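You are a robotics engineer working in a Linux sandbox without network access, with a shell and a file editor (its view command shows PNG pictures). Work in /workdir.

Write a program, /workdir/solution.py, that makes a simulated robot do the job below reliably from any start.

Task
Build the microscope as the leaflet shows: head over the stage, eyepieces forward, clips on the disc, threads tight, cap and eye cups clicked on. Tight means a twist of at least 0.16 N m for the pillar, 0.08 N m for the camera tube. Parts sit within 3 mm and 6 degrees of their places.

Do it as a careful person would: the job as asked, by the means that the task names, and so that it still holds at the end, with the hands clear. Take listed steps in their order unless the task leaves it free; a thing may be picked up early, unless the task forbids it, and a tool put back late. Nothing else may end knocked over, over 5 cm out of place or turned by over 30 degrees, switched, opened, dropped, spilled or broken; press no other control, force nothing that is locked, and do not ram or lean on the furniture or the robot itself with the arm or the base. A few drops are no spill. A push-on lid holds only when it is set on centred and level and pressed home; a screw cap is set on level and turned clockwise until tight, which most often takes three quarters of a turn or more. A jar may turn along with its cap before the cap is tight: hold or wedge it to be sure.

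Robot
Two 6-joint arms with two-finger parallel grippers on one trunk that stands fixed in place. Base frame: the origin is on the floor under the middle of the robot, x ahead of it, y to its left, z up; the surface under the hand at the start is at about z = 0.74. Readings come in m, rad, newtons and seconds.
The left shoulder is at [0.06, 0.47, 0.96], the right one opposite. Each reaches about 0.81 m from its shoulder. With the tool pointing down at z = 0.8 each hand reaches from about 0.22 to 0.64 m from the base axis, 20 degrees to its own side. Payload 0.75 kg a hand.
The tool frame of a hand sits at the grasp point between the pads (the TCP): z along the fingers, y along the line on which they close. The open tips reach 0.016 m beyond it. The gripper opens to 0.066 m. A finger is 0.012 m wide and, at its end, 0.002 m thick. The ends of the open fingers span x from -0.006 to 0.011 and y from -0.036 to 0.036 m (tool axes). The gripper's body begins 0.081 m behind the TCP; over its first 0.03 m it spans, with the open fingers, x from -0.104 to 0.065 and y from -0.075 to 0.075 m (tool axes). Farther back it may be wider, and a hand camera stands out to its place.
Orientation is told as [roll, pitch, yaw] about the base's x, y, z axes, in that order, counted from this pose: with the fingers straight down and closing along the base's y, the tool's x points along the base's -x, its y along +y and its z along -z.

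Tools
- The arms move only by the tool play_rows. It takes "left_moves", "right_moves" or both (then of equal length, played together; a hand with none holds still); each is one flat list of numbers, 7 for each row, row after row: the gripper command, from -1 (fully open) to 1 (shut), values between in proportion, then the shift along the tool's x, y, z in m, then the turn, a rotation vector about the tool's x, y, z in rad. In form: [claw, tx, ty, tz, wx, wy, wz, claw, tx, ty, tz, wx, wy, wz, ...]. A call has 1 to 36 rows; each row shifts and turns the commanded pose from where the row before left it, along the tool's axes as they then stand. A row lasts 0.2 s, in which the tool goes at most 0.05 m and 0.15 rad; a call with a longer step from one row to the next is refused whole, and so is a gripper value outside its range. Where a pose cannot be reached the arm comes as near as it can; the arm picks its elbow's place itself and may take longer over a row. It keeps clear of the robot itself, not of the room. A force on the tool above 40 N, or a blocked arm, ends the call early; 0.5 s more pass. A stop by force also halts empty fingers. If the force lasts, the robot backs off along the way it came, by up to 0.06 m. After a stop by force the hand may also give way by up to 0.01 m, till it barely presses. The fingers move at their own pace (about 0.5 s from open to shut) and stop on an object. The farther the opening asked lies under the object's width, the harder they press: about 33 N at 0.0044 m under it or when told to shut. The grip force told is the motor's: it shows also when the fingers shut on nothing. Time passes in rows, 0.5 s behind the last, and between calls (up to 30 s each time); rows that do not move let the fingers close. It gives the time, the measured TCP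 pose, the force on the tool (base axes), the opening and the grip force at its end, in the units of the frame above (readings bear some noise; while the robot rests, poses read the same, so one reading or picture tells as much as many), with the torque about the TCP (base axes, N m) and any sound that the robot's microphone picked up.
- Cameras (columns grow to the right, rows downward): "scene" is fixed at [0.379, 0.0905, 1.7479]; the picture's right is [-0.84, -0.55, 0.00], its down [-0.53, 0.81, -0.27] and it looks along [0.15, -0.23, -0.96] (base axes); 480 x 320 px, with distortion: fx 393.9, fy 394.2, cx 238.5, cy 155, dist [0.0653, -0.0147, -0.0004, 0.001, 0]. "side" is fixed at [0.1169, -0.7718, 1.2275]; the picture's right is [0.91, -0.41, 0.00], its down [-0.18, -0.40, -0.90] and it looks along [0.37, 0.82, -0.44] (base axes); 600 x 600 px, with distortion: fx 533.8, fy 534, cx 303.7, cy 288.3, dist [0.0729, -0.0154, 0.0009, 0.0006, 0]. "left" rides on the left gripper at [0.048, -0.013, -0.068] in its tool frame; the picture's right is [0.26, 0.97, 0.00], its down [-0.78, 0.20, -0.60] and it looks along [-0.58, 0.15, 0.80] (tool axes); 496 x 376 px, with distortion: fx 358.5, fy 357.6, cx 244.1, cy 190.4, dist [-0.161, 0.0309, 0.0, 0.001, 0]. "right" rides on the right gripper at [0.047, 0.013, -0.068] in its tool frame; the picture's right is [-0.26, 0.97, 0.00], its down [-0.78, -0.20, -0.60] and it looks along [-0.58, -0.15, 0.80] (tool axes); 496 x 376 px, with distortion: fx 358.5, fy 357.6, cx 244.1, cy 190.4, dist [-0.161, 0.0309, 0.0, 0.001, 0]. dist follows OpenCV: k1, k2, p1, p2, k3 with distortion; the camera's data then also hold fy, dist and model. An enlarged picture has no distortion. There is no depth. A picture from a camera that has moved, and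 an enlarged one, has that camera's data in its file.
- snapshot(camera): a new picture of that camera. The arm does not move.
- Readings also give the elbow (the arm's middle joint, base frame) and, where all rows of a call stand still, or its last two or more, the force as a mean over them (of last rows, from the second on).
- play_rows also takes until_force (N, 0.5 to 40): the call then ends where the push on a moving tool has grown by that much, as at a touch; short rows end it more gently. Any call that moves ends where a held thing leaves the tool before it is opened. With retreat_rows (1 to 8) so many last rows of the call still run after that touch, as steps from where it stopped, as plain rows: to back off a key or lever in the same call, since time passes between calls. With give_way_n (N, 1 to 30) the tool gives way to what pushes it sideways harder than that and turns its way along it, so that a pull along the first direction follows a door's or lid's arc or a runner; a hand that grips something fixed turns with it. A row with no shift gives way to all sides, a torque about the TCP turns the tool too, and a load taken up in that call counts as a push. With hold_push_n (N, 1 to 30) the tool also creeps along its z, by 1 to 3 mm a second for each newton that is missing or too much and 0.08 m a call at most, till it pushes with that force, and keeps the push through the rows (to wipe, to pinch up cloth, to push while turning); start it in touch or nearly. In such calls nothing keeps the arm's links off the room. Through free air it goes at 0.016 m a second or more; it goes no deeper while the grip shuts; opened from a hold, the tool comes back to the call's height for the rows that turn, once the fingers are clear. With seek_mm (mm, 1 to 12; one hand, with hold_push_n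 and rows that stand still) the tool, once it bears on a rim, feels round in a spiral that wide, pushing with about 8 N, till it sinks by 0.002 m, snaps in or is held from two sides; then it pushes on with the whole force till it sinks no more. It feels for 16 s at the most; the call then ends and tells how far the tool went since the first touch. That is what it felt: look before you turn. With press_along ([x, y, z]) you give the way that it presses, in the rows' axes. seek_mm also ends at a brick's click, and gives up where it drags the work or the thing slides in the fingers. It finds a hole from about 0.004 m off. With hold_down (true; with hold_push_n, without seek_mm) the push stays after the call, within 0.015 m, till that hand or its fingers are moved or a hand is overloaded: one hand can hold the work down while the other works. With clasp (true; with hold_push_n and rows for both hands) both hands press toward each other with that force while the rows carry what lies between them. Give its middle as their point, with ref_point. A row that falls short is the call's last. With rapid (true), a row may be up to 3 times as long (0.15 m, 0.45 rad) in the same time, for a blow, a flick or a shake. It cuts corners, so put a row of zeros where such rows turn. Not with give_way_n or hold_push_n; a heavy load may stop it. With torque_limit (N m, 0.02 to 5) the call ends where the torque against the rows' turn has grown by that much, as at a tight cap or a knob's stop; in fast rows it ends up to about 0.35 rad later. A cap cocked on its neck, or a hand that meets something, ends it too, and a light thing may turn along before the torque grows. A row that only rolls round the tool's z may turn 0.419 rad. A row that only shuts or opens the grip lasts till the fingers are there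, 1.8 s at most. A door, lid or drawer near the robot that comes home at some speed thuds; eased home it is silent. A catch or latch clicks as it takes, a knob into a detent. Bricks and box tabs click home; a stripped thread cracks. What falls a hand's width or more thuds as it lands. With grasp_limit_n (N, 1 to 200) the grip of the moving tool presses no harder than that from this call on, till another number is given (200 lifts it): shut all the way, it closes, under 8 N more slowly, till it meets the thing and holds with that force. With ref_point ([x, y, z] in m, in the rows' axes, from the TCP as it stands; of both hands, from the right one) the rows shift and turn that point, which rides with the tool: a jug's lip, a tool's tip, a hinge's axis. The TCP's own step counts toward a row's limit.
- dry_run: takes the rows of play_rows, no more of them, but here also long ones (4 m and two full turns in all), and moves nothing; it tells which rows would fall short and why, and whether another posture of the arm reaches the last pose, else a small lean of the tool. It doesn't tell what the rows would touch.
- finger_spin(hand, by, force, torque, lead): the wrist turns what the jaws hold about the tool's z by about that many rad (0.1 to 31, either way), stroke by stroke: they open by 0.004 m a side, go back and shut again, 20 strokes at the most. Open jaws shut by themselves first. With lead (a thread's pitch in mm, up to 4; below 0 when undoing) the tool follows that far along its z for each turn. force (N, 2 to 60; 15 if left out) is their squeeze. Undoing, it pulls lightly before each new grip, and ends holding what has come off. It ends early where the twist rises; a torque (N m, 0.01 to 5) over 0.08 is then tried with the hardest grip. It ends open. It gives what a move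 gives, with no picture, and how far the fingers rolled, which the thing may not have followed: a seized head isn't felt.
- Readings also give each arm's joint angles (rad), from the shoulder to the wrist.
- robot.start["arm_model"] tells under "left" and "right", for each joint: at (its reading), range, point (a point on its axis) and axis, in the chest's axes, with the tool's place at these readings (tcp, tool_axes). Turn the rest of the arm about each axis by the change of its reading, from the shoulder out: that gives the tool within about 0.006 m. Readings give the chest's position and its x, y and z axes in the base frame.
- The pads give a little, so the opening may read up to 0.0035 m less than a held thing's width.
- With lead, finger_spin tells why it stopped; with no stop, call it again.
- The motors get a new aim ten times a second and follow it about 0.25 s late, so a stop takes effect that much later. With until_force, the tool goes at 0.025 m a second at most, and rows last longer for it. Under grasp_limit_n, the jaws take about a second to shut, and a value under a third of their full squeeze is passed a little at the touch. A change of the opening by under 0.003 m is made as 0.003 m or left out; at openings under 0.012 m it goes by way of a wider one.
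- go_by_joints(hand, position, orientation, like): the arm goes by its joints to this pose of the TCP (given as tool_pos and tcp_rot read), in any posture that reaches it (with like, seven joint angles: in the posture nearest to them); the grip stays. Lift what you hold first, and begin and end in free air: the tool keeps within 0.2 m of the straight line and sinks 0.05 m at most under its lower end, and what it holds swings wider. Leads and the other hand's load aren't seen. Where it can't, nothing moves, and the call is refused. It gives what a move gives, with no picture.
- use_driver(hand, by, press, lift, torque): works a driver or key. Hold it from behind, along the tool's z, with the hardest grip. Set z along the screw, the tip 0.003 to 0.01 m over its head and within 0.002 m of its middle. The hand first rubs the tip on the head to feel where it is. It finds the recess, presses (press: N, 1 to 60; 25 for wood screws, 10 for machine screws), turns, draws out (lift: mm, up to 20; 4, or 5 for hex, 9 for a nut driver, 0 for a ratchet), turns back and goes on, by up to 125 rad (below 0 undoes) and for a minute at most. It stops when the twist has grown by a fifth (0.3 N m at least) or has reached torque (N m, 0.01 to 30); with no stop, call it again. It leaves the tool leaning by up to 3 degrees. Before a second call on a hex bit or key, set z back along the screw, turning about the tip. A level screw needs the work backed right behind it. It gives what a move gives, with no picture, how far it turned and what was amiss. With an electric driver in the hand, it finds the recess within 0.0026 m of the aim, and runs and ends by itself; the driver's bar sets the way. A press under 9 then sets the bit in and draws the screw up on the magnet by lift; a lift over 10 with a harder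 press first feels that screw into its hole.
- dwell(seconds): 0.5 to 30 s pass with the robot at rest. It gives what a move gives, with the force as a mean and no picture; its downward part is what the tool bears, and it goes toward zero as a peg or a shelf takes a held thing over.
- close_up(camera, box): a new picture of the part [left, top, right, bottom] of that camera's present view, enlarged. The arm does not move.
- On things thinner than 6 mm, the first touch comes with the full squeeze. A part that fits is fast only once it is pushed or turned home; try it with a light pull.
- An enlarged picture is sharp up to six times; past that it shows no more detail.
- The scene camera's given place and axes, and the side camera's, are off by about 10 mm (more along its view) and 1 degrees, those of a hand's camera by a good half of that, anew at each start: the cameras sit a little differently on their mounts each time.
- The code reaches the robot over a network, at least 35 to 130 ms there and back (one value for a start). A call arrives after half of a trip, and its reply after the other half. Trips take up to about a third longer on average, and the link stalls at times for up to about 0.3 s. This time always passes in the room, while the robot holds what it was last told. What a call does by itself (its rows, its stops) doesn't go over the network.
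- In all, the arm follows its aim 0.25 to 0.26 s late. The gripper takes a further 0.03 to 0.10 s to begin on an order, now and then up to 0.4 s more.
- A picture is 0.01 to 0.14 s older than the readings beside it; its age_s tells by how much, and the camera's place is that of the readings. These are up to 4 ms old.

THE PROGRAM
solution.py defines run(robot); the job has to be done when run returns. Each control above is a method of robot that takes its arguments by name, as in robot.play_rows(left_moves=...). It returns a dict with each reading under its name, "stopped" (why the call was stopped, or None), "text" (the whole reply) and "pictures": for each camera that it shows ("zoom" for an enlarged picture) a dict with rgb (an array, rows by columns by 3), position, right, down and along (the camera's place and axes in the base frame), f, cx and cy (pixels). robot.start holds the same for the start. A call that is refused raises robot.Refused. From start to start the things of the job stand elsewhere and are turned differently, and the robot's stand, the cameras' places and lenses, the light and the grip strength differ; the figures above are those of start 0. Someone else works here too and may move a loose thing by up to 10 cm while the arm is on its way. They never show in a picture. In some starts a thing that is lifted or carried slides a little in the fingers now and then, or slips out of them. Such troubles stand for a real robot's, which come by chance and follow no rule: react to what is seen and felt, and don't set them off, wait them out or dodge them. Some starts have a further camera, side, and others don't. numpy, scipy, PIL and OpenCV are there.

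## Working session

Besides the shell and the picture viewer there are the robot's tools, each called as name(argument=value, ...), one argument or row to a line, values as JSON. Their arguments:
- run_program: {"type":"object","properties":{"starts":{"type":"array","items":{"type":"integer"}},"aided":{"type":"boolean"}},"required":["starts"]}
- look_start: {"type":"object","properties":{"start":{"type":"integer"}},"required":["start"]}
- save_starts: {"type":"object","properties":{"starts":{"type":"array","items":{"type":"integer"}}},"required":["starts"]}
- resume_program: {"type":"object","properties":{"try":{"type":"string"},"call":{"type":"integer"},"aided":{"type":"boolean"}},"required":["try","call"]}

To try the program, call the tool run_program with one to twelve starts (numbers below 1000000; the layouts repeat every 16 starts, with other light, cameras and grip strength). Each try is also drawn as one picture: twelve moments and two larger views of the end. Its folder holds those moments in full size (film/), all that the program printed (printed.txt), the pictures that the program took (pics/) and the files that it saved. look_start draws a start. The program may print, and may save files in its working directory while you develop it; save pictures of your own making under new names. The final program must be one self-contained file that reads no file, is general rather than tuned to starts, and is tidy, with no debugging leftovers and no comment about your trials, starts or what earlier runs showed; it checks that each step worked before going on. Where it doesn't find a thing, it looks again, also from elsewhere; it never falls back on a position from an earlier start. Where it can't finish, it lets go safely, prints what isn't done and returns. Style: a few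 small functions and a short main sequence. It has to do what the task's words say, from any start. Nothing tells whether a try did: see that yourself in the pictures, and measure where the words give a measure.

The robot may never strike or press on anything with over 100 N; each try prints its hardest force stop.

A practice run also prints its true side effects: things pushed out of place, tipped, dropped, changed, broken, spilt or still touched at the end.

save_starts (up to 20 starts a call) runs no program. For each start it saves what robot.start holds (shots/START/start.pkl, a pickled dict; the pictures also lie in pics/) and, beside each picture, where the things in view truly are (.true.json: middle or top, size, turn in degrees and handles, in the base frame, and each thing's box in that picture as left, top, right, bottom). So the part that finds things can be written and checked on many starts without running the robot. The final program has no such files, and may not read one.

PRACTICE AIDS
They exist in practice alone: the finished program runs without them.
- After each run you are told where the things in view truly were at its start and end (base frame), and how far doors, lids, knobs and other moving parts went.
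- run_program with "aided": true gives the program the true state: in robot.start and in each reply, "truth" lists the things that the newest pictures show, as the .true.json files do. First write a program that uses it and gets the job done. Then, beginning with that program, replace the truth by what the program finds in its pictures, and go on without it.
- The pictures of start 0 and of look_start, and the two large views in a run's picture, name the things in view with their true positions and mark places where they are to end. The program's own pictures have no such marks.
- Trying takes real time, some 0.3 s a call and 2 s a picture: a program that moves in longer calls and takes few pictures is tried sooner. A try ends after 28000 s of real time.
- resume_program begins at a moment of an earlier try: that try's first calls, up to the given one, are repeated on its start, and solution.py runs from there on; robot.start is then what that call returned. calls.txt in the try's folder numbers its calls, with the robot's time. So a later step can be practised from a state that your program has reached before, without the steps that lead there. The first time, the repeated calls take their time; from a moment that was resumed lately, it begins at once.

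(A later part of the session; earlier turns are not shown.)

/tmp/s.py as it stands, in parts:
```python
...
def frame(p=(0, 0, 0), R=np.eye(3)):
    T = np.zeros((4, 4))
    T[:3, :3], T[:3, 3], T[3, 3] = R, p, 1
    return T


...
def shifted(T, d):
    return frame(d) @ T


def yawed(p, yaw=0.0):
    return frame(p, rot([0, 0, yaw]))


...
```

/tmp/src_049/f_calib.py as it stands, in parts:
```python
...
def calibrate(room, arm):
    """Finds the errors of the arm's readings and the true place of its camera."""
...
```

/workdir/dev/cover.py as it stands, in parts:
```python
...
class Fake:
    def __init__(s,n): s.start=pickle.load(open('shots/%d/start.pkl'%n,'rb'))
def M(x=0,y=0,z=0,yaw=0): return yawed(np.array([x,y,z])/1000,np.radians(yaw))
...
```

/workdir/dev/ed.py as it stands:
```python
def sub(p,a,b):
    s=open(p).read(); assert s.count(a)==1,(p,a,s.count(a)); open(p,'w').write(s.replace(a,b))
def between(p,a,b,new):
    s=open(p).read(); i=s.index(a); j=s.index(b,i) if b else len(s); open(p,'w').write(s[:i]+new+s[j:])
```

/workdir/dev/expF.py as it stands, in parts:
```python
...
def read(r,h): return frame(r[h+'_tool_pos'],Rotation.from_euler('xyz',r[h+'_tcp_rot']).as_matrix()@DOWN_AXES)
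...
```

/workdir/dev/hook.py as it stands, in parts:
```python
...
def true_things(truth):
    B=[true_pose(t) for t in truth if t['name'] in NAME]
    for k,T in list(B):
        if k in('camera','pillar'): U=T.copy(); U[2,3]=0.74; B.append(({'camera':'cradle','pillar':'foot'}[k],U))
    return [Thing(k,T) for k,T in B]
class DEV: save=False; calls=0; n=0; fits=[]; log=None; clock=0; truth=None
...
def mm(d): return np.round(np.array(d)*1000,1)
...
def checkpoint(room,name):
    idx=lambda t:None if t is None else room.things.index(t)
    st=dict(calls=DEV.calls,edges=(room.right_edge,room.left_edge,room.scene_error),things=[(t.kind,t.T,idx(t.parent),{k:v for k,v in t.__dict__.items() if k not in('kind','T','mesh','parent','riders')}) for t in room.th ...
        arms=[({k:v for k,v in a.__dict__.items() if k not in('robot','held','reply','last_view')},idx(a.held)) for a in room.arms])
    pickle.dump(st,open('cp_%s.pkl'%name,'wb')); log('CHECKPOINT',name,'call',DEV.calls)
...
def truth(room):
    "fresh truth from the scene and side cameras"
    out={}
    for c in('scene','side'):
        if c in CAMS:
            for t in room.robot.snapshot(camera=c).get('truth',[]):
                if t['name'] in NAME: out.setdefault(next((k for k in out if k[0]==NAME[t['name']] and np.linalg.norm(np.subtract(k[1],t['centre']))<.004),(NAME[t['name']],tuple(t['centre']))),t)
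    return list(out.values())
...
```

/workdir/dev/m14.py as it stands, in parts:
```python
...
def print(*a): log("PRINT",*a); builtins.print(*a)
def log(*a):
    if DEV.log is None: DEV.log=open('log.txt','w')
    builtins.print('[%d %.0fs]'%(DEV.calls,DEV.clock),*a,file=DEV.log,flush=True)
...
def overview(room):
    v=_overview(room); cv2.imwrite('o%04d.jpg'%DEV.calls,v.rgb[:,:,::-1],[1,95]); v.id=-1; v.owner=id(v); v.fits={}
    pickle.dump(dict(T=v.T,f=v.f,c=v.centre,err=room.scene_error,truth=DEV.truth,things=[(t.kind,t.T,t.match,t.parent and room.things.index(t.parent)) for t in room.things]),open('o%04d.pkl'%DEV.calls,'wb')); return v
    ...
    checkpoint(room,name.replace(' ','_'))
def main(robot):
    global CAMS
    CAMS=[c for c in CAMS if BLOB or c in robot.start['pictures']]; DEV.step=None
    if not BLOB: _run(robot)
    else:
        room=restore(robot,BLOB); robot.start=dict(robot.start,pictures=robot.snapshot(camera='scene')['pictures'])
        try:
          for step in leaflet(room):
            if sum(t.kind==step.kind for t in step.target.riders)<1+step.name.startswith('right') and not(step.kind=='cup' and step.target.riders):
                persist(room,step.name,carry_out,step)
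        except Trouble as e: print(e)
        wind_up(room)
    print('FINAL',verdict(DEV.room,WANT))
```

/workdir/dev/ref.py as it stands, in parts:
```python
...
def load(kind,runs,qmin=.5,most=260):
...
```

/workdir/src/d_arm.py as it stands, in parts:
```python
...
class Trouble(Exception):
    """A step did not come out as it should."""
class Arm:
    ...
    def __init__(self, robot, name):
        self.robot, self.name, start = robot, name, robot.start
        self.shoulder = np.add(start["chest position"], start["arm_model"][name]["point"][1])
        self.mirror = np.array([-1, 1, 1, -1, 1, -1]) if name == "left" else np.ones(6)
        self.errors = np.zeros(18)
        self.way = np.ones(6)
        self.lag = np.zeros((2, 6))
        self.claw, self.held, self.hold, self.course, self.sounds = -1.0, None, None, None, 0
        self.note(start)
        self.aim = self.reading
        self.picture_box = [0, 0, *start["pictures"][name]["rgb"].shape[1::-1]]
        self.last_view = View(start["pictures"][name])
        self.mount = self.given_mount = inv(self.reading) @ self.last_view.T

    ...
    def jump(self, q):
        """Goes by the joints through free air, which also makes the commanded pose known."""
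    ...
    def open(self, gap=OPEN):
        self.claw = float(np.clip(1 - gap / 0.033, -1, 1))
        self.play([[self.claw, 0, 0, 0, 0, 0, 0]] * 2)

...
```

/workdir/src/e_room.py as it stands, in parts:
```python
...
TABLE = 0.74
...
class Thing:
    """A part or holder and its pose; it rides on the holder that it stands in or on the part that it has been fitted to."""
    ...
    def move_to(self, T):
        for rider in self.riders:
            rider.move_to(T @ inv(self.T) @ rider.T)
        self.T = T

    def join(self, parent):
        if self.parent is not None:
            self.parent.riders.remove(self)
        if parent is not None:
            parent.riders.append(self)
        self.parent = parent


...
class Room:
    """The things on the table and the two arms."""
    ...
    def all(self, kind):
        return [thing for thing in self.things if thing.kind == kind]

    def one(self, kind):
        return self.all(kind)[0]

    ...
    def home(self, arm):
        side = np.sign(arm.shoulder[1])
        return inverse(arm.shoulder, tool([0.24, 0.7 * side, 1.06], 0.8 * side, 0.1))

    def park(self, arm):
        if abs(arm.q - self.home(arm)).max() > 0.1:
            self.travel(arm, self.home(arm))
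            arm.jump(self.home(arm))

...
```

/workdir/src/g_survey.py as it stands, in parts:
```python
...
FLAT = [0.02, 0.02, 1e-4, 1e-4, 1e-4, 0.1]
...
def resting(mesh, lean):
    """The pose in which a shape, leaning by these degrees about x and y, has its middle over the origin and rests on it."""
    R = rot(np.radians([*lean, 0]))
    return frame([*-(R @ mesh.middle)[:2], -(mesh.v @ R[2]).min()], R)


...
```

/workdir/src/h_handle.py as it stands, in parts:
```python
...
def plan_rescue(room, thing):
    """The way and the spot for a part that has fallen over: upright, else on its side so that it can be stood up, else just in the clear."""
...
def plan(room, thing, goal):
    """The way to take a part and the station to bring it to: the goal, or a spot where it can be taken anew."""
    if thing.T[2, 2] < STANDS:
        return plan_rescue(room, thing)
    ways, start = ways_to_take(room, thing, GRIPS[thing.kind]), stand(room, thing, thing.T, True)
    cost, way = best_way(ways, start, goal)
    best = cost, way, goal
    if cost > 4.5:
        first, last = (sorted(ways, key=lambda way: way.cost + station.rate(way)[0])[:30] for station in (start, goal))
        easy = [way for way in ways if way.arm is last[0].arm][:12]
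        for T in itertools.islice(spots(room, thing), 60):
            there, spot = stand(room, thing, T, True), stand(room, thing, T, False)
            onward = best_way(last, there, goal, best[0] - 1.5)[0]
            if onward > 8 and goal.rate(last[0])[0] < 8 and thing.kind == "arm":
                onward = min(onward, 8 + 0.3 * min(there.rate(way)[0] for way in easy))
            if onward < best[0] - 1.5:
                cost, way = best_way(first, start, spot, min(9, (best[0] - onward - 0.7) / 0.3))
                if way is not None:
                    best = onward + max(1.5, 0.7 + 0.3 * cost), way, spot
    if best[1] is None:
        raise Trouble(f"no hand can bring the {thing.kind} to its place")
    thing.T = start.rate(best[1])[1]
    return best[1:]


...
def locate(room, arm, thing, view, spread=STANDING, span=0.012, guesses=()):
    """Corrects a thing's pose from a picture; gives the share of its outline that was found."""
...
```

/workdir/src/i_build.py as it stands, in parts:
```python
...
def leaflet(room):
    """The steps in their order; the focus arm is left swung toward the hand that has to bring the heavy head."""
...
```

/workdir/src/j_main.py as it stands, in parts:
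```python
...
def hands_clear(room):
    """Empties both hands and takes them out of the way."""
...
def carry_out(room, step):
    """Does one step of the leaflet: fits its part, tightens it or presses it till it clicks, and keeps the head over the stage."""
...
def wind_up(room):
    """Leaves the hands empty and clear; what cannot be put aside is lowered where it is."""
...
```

```bash
cd /workdir; for r in 7 12 14; do echo "## $r"; grep -E "STEP|DROP|FELL|LOOKED|make_out|plan |hold|SET|PRINT|HUNT|drive|STOPPED" runs/057_start$r/log.txt | sed 's/  */ /g' | cut -c1-170 | awk '{k=$3 $4 $5 $6 $7; if(k!=p)print; p=k}' | head -48; done
```

```text
## 7
[79 154s] ==== STEP arm
[104 183s] hold arm v22 q0.74 [-1.8 0.2 0. 0.3 0.4 0.6] gap 39.6 
[106 188s] DROP arm tip 32 the arm slipped out of the fingers
[109 190s] FELL TRUE [ 44. -756. 27.] tilt 0
[122 242s] make_out [ 350.5 -128.2 784.9] [-0.12 0.23 0.97] -> q0.25 [344.6 -87.9 770.6] [-1. 0.04 -0.05]
[126 282s] make_out [ 331.3 -149.5 766.1] [ 0. -0. 1.] -> q0.29 [ 355.5 -124.1 788.9] [-1. 0.05 0.05]
[130 320s] make_out [ 376.6 -163. 758.7] [ 0.19 -0.04 -0.98] -> q0.28 [ 362.2 -147.2 828.3] [-0.99 0.1 0.06]
[134 360s] make_out [ 496. -223.1 766. ] [0. 0. 1.] -> q0.20 [ 528.1 -188.8 780.2] [0.03 0.69 0.72]
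[136 360s] LOOKED arm LOST [ 496. -223.1 766. ] axis [0. 0. 1.] cpu 202 TRUE [ 44. -756. 27.] tilt 0
[136 360s] PRINT restand arm: the arm was not found
[149 441s] make_out [ 214.4 -146.1 776. ] [ 1. -0.01 0. ] -> q0.18 [ 233.2 -131.9 783.3] [0.03 0.04 1. ]
[153 485s] make_out [ 770.9 -102.8 777.4] [-0.61 -0.07 0.79] -> q0.41 [ 839.5 -108.5 784.9] [0.38 0.02 0.93]
[157 518s] make_out [ 496. -223.1 766. ] [0. 0. 1.] -> q0.11 [ 498.5 -193.7 776.8] [-0.02 -1. -0.02]
[159 518s] LOOKED arm LOST [ 496. -223.1 766. ] axis [0. 0. 1.] cpu 475 TRUE [ 44. -756. 27.] tilt 0
[159 518s] PRINT restand arm: the arm was not found
[171 595s] make_out [ 214.4 -144.7 776. ] [ 1. -0.01 0. ] -> q0.15 [ 238.7 -147.4 776.6] [ 0.63 -0.05 0.77]
[175 639s] make_out [ 770.9 -102.8 777.4] [-0.61 -0.07 0.79] -> q0.37 [ 776.2 -101.4 778. ] [ 0.61 -0. 0.79]
[179 676s] make_out [ 496. -223.1 766. ] [0. 0. 1.] -> q0.18 [ 549.9 -210.2 820. ] [-0.98 -0.19 0.02]
[181 676s] LOOKED arm LOST [ 496. -223.1 766. ] axis [0. 0. 1.] cpu 495 TRUE [ 44. -756. 27.] tilt 0
[181 676s] PRINT restand arm: the arm was not found
[193 754s] make_out [551.2 193.9 785.3] [0.01 1. 0.09] -> q0.25 [566.1 241.7 776.3] [-0. -0.63 0.78]
[199 803s] make_out [ 770.9 -102.8 777.4] [-0.61 -0.07 0.79] -> q0.35 [ 761.1 -106.3 781.8] [ 0.63 -0. 0.78]
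[203 842s] make_out [ 496. -223.1 766. ] [0. 0. 1.] -> q0.16 [ 548.7 -203.4 820.9] [-0.09 -1. 0.02]
[205 842s] LOOKED arm LOST [ 496. -223.1 766. ] axis [0. 0. 1.] cpu 476 TRUE [ 44. -756. 27.] tilt 0
[205 842s] PRINT restand arm: the arm was not found
[217 915s] make_out [ 214.4 -146.2 776. ] [ 1. -0.01 0. ] -> q0.16 [ 252.2 -141.4 798.4] [-0.99 0.13 0.09]
[221 960s] make_out [ 771. -102.8 777.4] [-0.61 -0.07 0.79] -> q0.37 [793.4 -48.1 792.7] [-0.71 0.69 0.13]
[225 995s] make_out [ 496. -223.1 766. ] [0. 0. 1.] -> q0.14 [ 493.2 -173. 778.7] [0.08 0.66 0.74]
[227 995s] LOOKED arm LOST [ 496. -223.1 766. ] axis [0. 0. 1.] cpu 465 TRUE [ 44. -756. 27.] tilt 0
[227 995s] PRINT restand arm: the arm was not found
[239 1072s] make_out [ 770.9 -102.8 777.4] [-0.61 -0.07 0.79] -> q0.40 [ 764.6 -117.8 780.4] [ 0.65 -0. 0.76]
[243 1105s] make_out [ 496. -223.1 766. ] [0. 0. 1.] -> q0.15 [ 554.6 -210.4 777. ] [ 0.19 -0.98 0.07]
[245 1105s] LOOKED arm LOST [ 496. -223.1 766. ] axis [0. 0. 1.] cpu 426 TRUE [ 44. -756. 27.] tilt 0
[245 1105s] PRINT restand arm: the arm was not found
[245 1105s] PRINT GAVE UP gave up at the restand arm
[245 1105s] ==== STEP head
[253 1138s] HUNT arm was 0.00 False [ 552. -223.1 740. ] [0. 0. 0. 0. 0. 0.]
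[257 1177s] make_out [ 214.4 -146.3 776. ] [ 1. -0.01 0. ] -> q0.18 [ 215.4 -137.4 769.9] [-0.05 -0.04 1. ]
[263 1228s] make_out [551.2 193.9 785.3] [0. 1. 0.09] -> q0.28 [562.5 238.6 772.9] [-0.09 -0.62 0.78]
[269 1274s] make_out [ 770.9 -102.8 777.4] [-0.61 -0.07 0.79] -> q0.41 [ 842.7 -111.7 789.9] [ 0.26 -0.02 0.97]
[273 1310s] make_out [ 496. -223.1 766. ] [0. 0. 1.] -> q0.19 [ 484. -190.9 785.5] [-0.04 -1. -0. ]
[275 1310s] LOOKED arm LOST [ 496. -223.1 766. ] axis [0. 0. 1.] cpu 502 TRUE [ 44. -756. 27.] tilt 0
[310 1433s] make_out [ 214.4 -144.7 776. ] [ 1. -0.01 0. ] -> q0.17 [ 256.3 -153. 788.6] [ 0.78 -0.63 0.02]
[314 1480s] make_out [ 770.9 -102.8 777.4] [-0.61 -0.07 0.79] -> q0.38 [779.4 -92.7 777.7] [ 0.62 -0.01 0.79]
[318 1515s] make_out [ 496. -223.1 766. ] [0. 0. 1.] -> q0.20 [ 478.6 -168.6 779.3] [0.02 0.66 0.75]
[320 1515s] LOOKED arm LOST [ 496. -223.1 766. ] axis [0. 0. 1.] cpu 484 TRUE [ 44. -756. 27.] tilt 0
[347 1579s] hold head v77 q0.64 [ 0.3 0.4 0.1 0.2 -0. -0.4] gap 57.7 
[349 1587s] DROP head tip 38 the head slipped out of the fingers
## 12
[98 172s] ==== STEP arm
[125 202s] hold arm v22 q0.65 [ 0.3 -0. 0.2 -0.1 0.3 -0.2] gap 39.8 
[127 206s] DROP arm tip 42 the arm slipped out of the fingers
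[130 209s] FELL TRUE [ 517. -229. 766.] tilt 0
[146 260s] make_out [ 528.9 -202.8 766. ] [-0. -0. 1.] -> q0.76 [ 528.9 -202.7 765.8] [0. 0. 1.]
[148 260s] LOOKED arm [ 528.8 -202.7 766. ] axis [0. 0. 1.] cpu 154 TRUE [ 517. -229. 766.] tilt 0
[148 260s] plan arm direct R20 h0 [27 54 67 -6 41 23] [24 59 58 -2 44 12] cost 0.6 cpu 0.1
[165 309s] hold arm v27 q0.73 [-0.3 -0.3 0.3 -0.2 0.1 -0.1] gap 39.8 
[168 313s] hold arm v28 q0.72 [-0.1 -0. 0. 0. 0.1 -0.1] gap 39.8 
[179 323s] drive 7 of 8.0 2 N got 3.2 [-0.3 0.5 -3.2 -0. -0.3 0.2] F [ 0.9 -0.8 6.6] 
[183 327s] SET arm [ 561.2 -214.2 766. ] [0. 0. 1.] TRUE [ 550. -242. 766.] tilt 0
[183 327s] ==== STEP head
[219 365s] hold head v31 q0.54 [-0.5 -0.3 -0.1 -0.2 0.2 0.2] gap 57.8 
[221 372s] DROP head tip 33 the head slipped out of the fingers
[224 374s] FELL TRUE [376. 43. 773.] tilt 69
[239 423s] make_out [382.6 66.9 769.9] [-0.96 0.01 0.29] -> q0.67 [380.3 65.2 774.8] [-0.93 0.12 0.36]
[241 423s] LOOKED head [380.3 65.2 774.8] axis [-0.93 0.12 0.36] cpu 160 TRUE [376. 43. 773.] tilt 69
[241 423s] plan head SPOT L15^ h180 [ -69 48 96 93 39 -156] [-50 36 94 -22 43 -92] cost 0.5 cpu 0.9
[264 478s] hold head v36 q0.54 [-0.4 -0.4 -0.6 -0.5 0.5 0.2] gap 57.8 
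[267 487s] hold head v37 q0.56 [ 0. 0. 0. 0. -0. 0.] gap 57.8 
[276 497s] drive 5 of 8.0 2 N got 0.2 [ 0.3 -0.4 -0.1 -0.3 -0.1 -0.1] F [0.4 1.2 4.9] 
[280 500s] SET head [291.2 108.3 799.6] [0. 0. 1.] TRUE [287. 89. 800.] tilt 0
[280 500s] ==== STEP arm
[309 529s] hold arm v40 q0.73 [-0.6 -0.2 0.2 -0.1 0.4 0.1] gap 39.6 
[311 534s] DROP arm tip 54 the arm slipped out of the fingers
[314 537s] FELL TRUE [ 511. -196. 775.] tilt 23
[330 590s] make_out [ 521.6 -168.5 773.4] [ 0.01 -0.26 0.97] -> q0.71 [ 521.4 -169.2 773.3] [ 0.07 -0.39 0.92]
[332 590s] LOOKED arm [ 521.4 -169.2 773.3] axis [ 0.07 -0.39 0.92] cpu 135 TRUE [ 511. -196. 775.] tilt 23
[332 590s] PRINT restand arm: no hand can bring the arm to its place
[379 627s] PRINT GAVE UP gave up at the restand arm
## 14
[97 177s] ==== STEP arm
[124 205s] hold arm v22 q0.63 [-0.3 0.1 -0.8 0.1 0.4 0.4] gap 39.8 
[126 209s] DROP arm tip 33 the arm slipped out of the fingers
[129 212s] FELL TRUE [ 535. -219. 766.] tilt 0
[145 263s] make_out [ 534. -212.7 766. ] [-0. -0. 1.] -> q0.77 [ 534.7 -213.5 764.7] [ 0.01 -0. 1. ]
[147 263s] LOOKED arm [ 534.6 -213.3 766. ] axis [0. 0. 1.] cpu 102 TRUE [ 535. -219. 766.] tilt 0
[147 263s] PRINT restand arm: no hand can bring the arm to its place
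[194 298s] PRINT GAVE UP gave up at the restand arm
[194 298s] ==== STEP head
[227 355s] hold head v27 q0.58 [-0.4 0.3 -0. 0.1 0.3 -0. ] gap 57.7 
[229 361s] DROP head tip 35 the head slipped out of the fingers
[232 364s] FELL TRUE [371. 110. 770.] tilt 73
[247 407s] make_out [370.9 116.6 769.9] [-0.96 -0.03 0.29] -> q0.72 [371. 114.6 769.2] [-0.96 -0.03 0.29]
[249 407s] LOOKED head [371. 114.6 769.2] axis [-0.96 -0.03 0.29] cpu 69 TRUE [371. 110. 770.] tilt 73
[249 407s] plan head SPOT L45^ h180 [-60 41 93 39 36 -94] [-26 40 104 -64 50 -49] cost 0.6 cpu 0.7
[272 457s] hold head v32 q0.69 [ 0. -0.7 1.1 -0.6 -0.3 -0.3] gap 57.7 
[275 465s] hold head v33 q0.65 [-0.3 -0.1 0.1 -0.1 0.1 -0.3] gap 57.7 
[285 475s] drive 6 of 8.0 2 N got 0.9 [ 3.4 -0.5 -0.9 -0.1 -0.6 0.2] F [-3.5 1.8 -0.8] 
[289 478s] SET head [343.3 143.9 799.6] [0. 0. 1.] TRUE [341. 137. 800.] tilt 0
[289 478s] ==== STEP arm
[319 509s] hold arm v36 q0.66 [-0.7 0.4 -1.3 0.3 0.3 -0.1] gap 39.6 
[321 514s] DROP arm tip 42 the arm slipped out of the fingers
[324 517s] FELL TRUE [ 512. -228. 766.] tilt 0
[340 569s] make_out [ 511. -221.9 766. ] [0. 0. 1.] -> q0.73 [ 511. -222.1 764.7] [ 0. -0. 1.]
[342 569s] LOOKED arm [ 511. -222. 766.] axis [0. 0. 1.] cpu 93 TRUE [ 512. -228. 766.] tilt 0
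[342 569s] PRINT restand arm: no hand can bring the arm to its place
[389 607s] PRINT GAVE UP gave up at the restand arm
```

```bash
cd /workdir && python - <<'E'
import pickle
for n in (0,7,15):
    s=pickle.load(open('shots/%d/start.pkl'%n,'rb')); print(s['arm_model']['left']['point'][1],s['arm_model']['right']['point'][1],s['chest position'])
exec(open('dev/ed.py').read())
sub('src/h_handle.py','''    if best[1] is None:
        raise Trouble(f"no hand can bring the {thing.kind} to its place")
    thing.T''','''    if best[1] is None:
        return plan_rescue(room, thing)
    thing.T''')
s=open('dev/m14.py').read()
s=s[:s.index('def main(robot):')]+'''def main(robot):
    global CAMS
    DEV.step=None; st=dict(robot.dwell(seconds=0.5)); st['pictures']={}
    for c in('scene','left','right'): st['pictures'].update(robot.snapshot(camera=c)['pictures'])
    CAMS=['scene']; st['arm_model']={n:dict(point=[0,[0.06,y,0]]) for n,y in(('left',.47),('right',-.47))}; st.setdefault('chest position',[0,0,.9598]); robot.start=st
    room=DEV.room=Room(robot)
    for a in room.arms: a.jump(room.home(a))
    tr=truth(room); room.things=[t for t in true_things(tr) if t.kind not in('foot',)]; log([t.kind for t in room.things])
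    base=room.one('base'); base.T=yawed((.53,-.083,.74),0)
    for t in room.all('disc')+room.all('clip')+room.all('pillar'): t.join(base)
    room.one('collar').join(room.one('pillar')); room.one('camera').join(room.one('cradle'))
    room.things.append(Thing('foot',frame((.712,.061,.74))))
    if not room.all('rest'): room.things.append(Thing('rest',yawed((.352,-.007,.74),np.radians(7))))
    for t in room.all('eyepiece'): t.join(room.one('rest'))
    room.left_edge,room.right_edge=.18,-.259; A=room.one('arm'); A.T=yawed((.54,-.197,.74),0)@resting(A.mesh,(-90,0))
    T=base.T.copy(); view=overview(room); locate(room,None,base,view,[0.02,0.02,0.05,1e-4,1e-4,0.1],.03); room.scene_error=TABLE-base.T[2,3]; base.move_to(T)
    view=overview(room); locate(room,None,base,view,FLAT,.04); d=(base.T-T)[:3,3]; log('scene off',mm(d),mm(room.scene_error))
    for t in room.things:
        if t.parent is None and t is not base: t.move_to(shifted(t.T,d))
    for a in room.arms: calibrate(room,a); room.park(a); log('errors',np.degrees(a.errors[:9]))
    A.lost=True; A.tries=1
    for t in room.things: t.match=0.0
    checkpoint(room,'cal')
    step=[s for s in itertools.islice(leaflet(room),6)][-1]; step.thing=A
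    for k in range(2):
        try: hands_clear(room); carry_out(room,step); print('fitted'); break
        except Trouble as e: print(e)
    wind_up(room)
'''
open('dev/m17.py','w').write(s)
E
cat src/f_calib.py | sed -n 30,74p; bash dev/mk.sh m17.py
```

```text
[0.06, 0.47, 0.0] [0.06, -0.47, 0.0] [0.0, -0.0001, 0.9598]
[0.06, 0.47, 0.0] [0.06, -0.47, 0.0] [-0.0002, 0.0, 0.96]
[0.06, 0.47, 0.0] [0.06, -0.47, 0.0] [0.0, 0.0, 0.96]
        return np.r_[np.arcsinh(misfits(errors) / 1.5).ravel() * 1.5, x]

    arm.errors = least_squares(residuals, arm.errors / ERROR_SPREAD + 1e-3, max_nfev=25).x * ERROR_SPREAD
    return np.sqrt((misfits(arm.errors) ** 2).mean(1))


def find_fingers(arm, views):
    """The camera's pose on the tool, from the fingers' outline: they alone stay dark in every picture."""
    view = copy.copy(views[0])
    view.__dict__.pop("slopes", None)
    bright = np.sort([v.image for v in views], axis=0)[-2]
    level = cv2.threshold(bright.mean(2).clip(0, 255).astype(np.uint8), 0, 255, cv2.THRESH_OTSU)[0]
    view.image = bright.clip(level - 12, level + 12)
    mesh, usual, tries = fingers(arm.gap), inv(moved(np.eye(4), arm.errors[12:]) @ arm.mount) @ frame(FINGERTIPS), []
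    mesh.crease[:] = False
    for depth in np.arange(-0.006, 0.007, 0.003):
        start = shifted(usual, depth * UP)
        start = shifted(start, put(0.01 * UP, slide(view, mesh, start, 30)[0]) - put(0.01 * UP, start))
        tries.append(fit(view, mesh, start, usual, [0.004] * 3 + [0.005] * 3, reaches=(8, 8, 6, 6, 4, 4, 3, 3, 2, 2)))
    T, quality = max(tries, key=lambda found: found[1])
    if quality < 0.4:
        raise Trouble(f"the {arm.name} fingers were not recognised")
    return inv(T)


def calibrate(room, arm):
    """Finds the errors of the arm's readings and the true place of its camera."""
    base, views, sightings = room.one("base"), [], []
    for q in viewpoints(room, arm, 9):
        room.travel(arm, q, 0.05)
        view = arm.look()
        views.append(view)
        others = room.scene(view, arm, base)
        T = slide(view, base.mesh, inv(view.T) @ base.T, 70 if len(sightings) < 4 else 30, others)[0]
        for _ in range(2):
            others = [(m, T @ inv(base.T) @ view.T @ U) for m, U in room.scene(view, None, base)] + others[-1:]
            T, quality = fit(view, base.mesh, T, T, [0.02] * 3 + [0.1] * 3, others, (10, 8, 6, 5, 4, 3, 2, 2, 1.5, 1.5))
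        if quality > 0.4:
            sightings.append((arm.q, T))
            misfit = solve_errors(arm, base, sightings)
    if len(sightings) < 6 or np.sort(misfit)[5] > 2:
        raise Trouble(f"the {arm.name} camera did not recognise the base")
    mount = find_fingers(arm, views)
    arm.errors[12:] = twist(np.eye(4), moved(np.eye(4), arm.errors[12:]) @ arm.mount @ inv(mount))
    arm.mount = mount
```

resume_program(
  try="055_start63",
  call=547,
  aided=true,
)

```text
start 63: the program ran to its end; ended at 1576 s after 485 calls; force stops 0; side effects: none; picture: runs/058_start63/film.png
truly, at the start (base frame, m): microscope base middle [0.527, -0.084, 0.759], turned -89.0 degrees; stage disc middle [0.24, 0.029, 0.744], turned -88.0 degrees; stage clip middle [0.327, 0.074, 0.759], turned -173.0 degrees; stage clip middle [0.332, 0.029, 0.759], turned -173.0 degrees; stop collar middle [0.26, -0.07, 0.747], turned -97.0 degrees; focus arm middle [0.511, -0.242, 0.766], turned -93.0 degrees; microscope head middle [0.584, 0.099, 0.8], turned -115.0 degrees; eyepiece middle [0.355, -0.027, 0.765], turned -83.0 degrees; eyepiece middle [0.362, -0.087, 0.765], turned -83.0 degrees; microscope camera middle [0.676, -0.135, 0.767], turned -83.0 degrees; pillar middle [0.712, 0.061, 0.837], turned -85.0 degrees; pillar cap middle [0.26, -0.132, 0.748], turned -81.0 degrees; eye cup middle [0.24, -0.237, 0.748], turned -107.0 degrees; eye cup middle [0.352, -0.259, 0.748], turned -89.0 degrees; camera tube middle [0.335, -0.177, 0.762], turned -120.0 degrees; eyepiece rest middle [0.352, -0.007, 0.748], turned -83.0 degrees
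truly, at the end (base frame, m): microscope base middle [0.53, -0.083, 0.759], turned -90.0 degrees; stage disc middle [0.502, -0.083, 0.766], turned 136.0 degrees; stage clip middle [0.502, -0.123, 0.774], turned 89.0 degrees; stage clip middle [0.501, -0.043, 0.774], turned -90.0 degrees; stop collar middle [0.602, -0.082, 0.859], turned 150.0 degrees; focus arm middle [0.483, -0.229, 0.766], turned -109.0 degrees; microscope head middle [0.584, 0.099, 0.8], turned -115.0 degrees; eyepiece middle [0.355, -0.027, 0.765], turned -84.0 degrees; eyepiece middle [0.362, -0.087, 0.765], turned -83.0 degrees; microscope camera middle [0.676, -0.135, 0.767], turned -83.0 degrees; pillar middle [0.602, -0.083, 0.856], turned 140.0 degrees; pillar cap middle [0.26, -0.132, 0.748], turned -81.0 degrees; eye cup middle [0.24, -0.237, 0.748], turned -107.0 degrees; eye cup middle [0.352, -0.259, 0.748], turned -89.0 degrees; camera tube middle [0.335, -0.177, 0.762], turned -120.0 degrees; cleaner bottle middle [0.03, 0.845, 0.788], turned 0.0 degrees
no hand can bring the arm to its place
no hand can bring the arm to its place
```

```bash
cd /workdir; ls runs | tail -5; grep -E "plan |LOOKED|hold|PRINT" runs/058_start63/log.txt | cut -c1-220 | head -80
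```

```text
056_start7
057_start12
057_start14
057_start7
058_start63
[71 1020s] LOOKED arm  [ 530.8 -197.3  776.1] axis [-0.11 -0.99 -0.  ] cpu 491 TRUE [ 540. -197.  776.] tilt 90
[71 1020s] plan arm SPOT R33 h-65 [13 54 87 96 45 44] [ 44  62  60 -30  74 152] cost 1.1 cpu 1.6
[89 1072s]  hold arm v24 q0.61 [-0.4 -0.9 -0.1 -0.2  0.1  0.1] gap 31.2 
[92 1081s]  hold arm v25 q0.54 [-0.4  0.1  0.   0.1  0.1 -0.3] gap 31.2 
[105 1095s] plan arm SPOT R47 h104 [   6   55   84   57   61 -113] [   6   67   56   49   73 -104] cost 1.0 cpu 2.1
[124 1126s]  hold arm v28 q0.71 [-0.4 -0.7  1.3 -0.   0.1  0.5] gap 31.3 
[127 1131s]  hold arm v29 q0.66 [-0. -0. -0. -0.  0. -0.] gap 31.3 
[140 1146s] plan arm SPOT R47 h104 [   6   67   56   49   73 -103] [   7   57   78   61   55 -106] cost 0.8 cpu 1.8
[157 1164s]  hold arm v32 q0.69 [-0.7 -1.8 -0.7 -2.1  0.7  0.6] gap 31.1 
[160 1171s]  hold arm v33 q0.66 [-0.  -0.1 -0.  -0.1  0.  -0. ] gap 31.1 
[173 1186s] plan arm SPOT R47 h104 [   7   57   77   61   56 -105] [   7   60   72   55   64 -107] cost 0.8 cpu 2.0
[190 1204s]  hold arm v36 q0.68 [-0.2 -1.1  0.5  0.1  0.3 -0.4] gap 31.1 
[193 1209s]  hold arm v37 q0.66 [-0.1 -0.1 -0.  -0.  -0.  -0.1] gap 31.1 
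[208 1225s] plan arm SPOT R45 h90 [   8   54   82   63   51 -125] [   6   65   59   55   59 -113] cost 0.9 cpu 2.2
[225 1245s]  hold arm v40 q0.70 [-0.4 -1.   0.1  0.1  0.1  0. ] gap 31.3 
[228 1249s]  hold arm v41 q0.66 [-0.1  0.2 -0.1 -0.1  0.   0.1] gap 31.3 
[241 1264s] plan arm SPOT R47 h104 [  5  74  42  50  75 -95] [   7   53   87   68   49 -109] cost 0.9 cpu 1.9
[258 1284s]  hold arm v44 q0.67 [-0.4 -1.   0.  -0.1  0.2  0.1] gap 31.1 
[261 1294s]  hold arm v45 q0.61 [-0.1 -0.1 -0.  -0.1  0.  -0.1] gap 31.1 
[274 1309s] PRINT no hand can bring the arm to its place
[283 1316s] plan arm SPOT R0 h999 [24 62 52  1 64 42] [ 61  47  82   1  49 126] cost 1.5 cpu 2.1
[301 1340s]  hold arm v48 q0.64 [0.3 0.1 0.4 0.2 0.2 0.3] gap 39.6 
[304 1348s]  hold arm v49 q0.70 [ 0.1 -0.  -0.  -0.  -0.   0.1] gap 39.6 
[317 1363s] plan arm SPOT R0 h999 [ 61  47  82   1  49 126] [27 59 59  1 61 26] cost 0.7 cpu 1.6
[335 1381s]  hold arm v52 q0.70 [-0.1  0.4  0.2  0.5  0.5 -0.3] gap 39.6 
[338 1390s]  hold arm v53 q0.68 [-0.1  0.1 -0.   0.1  0.  -0. ] gap 39.6 
[351 1404s] plan arm SPOT R30 h90 [  14   49   86   44   44 -108] [ 11  63  56  36  55 -94] cost 0.9 cpu 2.0
[368 1429s]  hold arm v56 q0.72 [-0.3 -0.7  0.7  0.1  0.  -0.2] gap 31.3 
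[371 1433s]  hold arm v57 q0.71 [ 0.  -0.1 -0.  -0.  -0.  -0. ] gap 31.3 
[383 1447s] plan arm SPOT R30 h90 [ 11  64  55  36  56 -94] [  14   47   89   47   36 -100] cost 0.8 cpu 1.9
[400 1466s]  hold arm v60 q0.68 [ 0.2 -1.7  0.5  0.2  0.1 -1.2] gap 31.5 
[403 1474s]  hold arm v61 q0.67 [-0.  -0.1 -0.1 -0.2  0.   0. ] gap 31.5 
[416 1489s] plan arm SPOT R0 h999 [25 62 53  1 63 36] [29 53 70  1 55 39] cost 0.6 cpu 2.2
[433 1513s]  hold arm v64 q0.65 [-0.2  0.2  0.5  0.1  0.3 -0.1] gap 39.6 
[436 1519s]  hold arm v65 q0.65 [ 0.  0. -0.  0. -0.  0.] gap 39.6 
[448 1532s] plan arm SPOT R0 h999 [29 54 69  1 56 39] [25 58 61  1 60 42] cost 0.6 cpu 2.2
[465 1551s]  hold arm v68 q0.65 [-0.3  0.3  0.7  0.2  0.2 -0.6] gap 39.6 
[468 1555s]  hold arm v69 q0.65 [ 0.   0.  -0.   0.1 -0.   0. ] gap 39.6 
[482 1570s] PRINT no hand can bring the arm to its place
```

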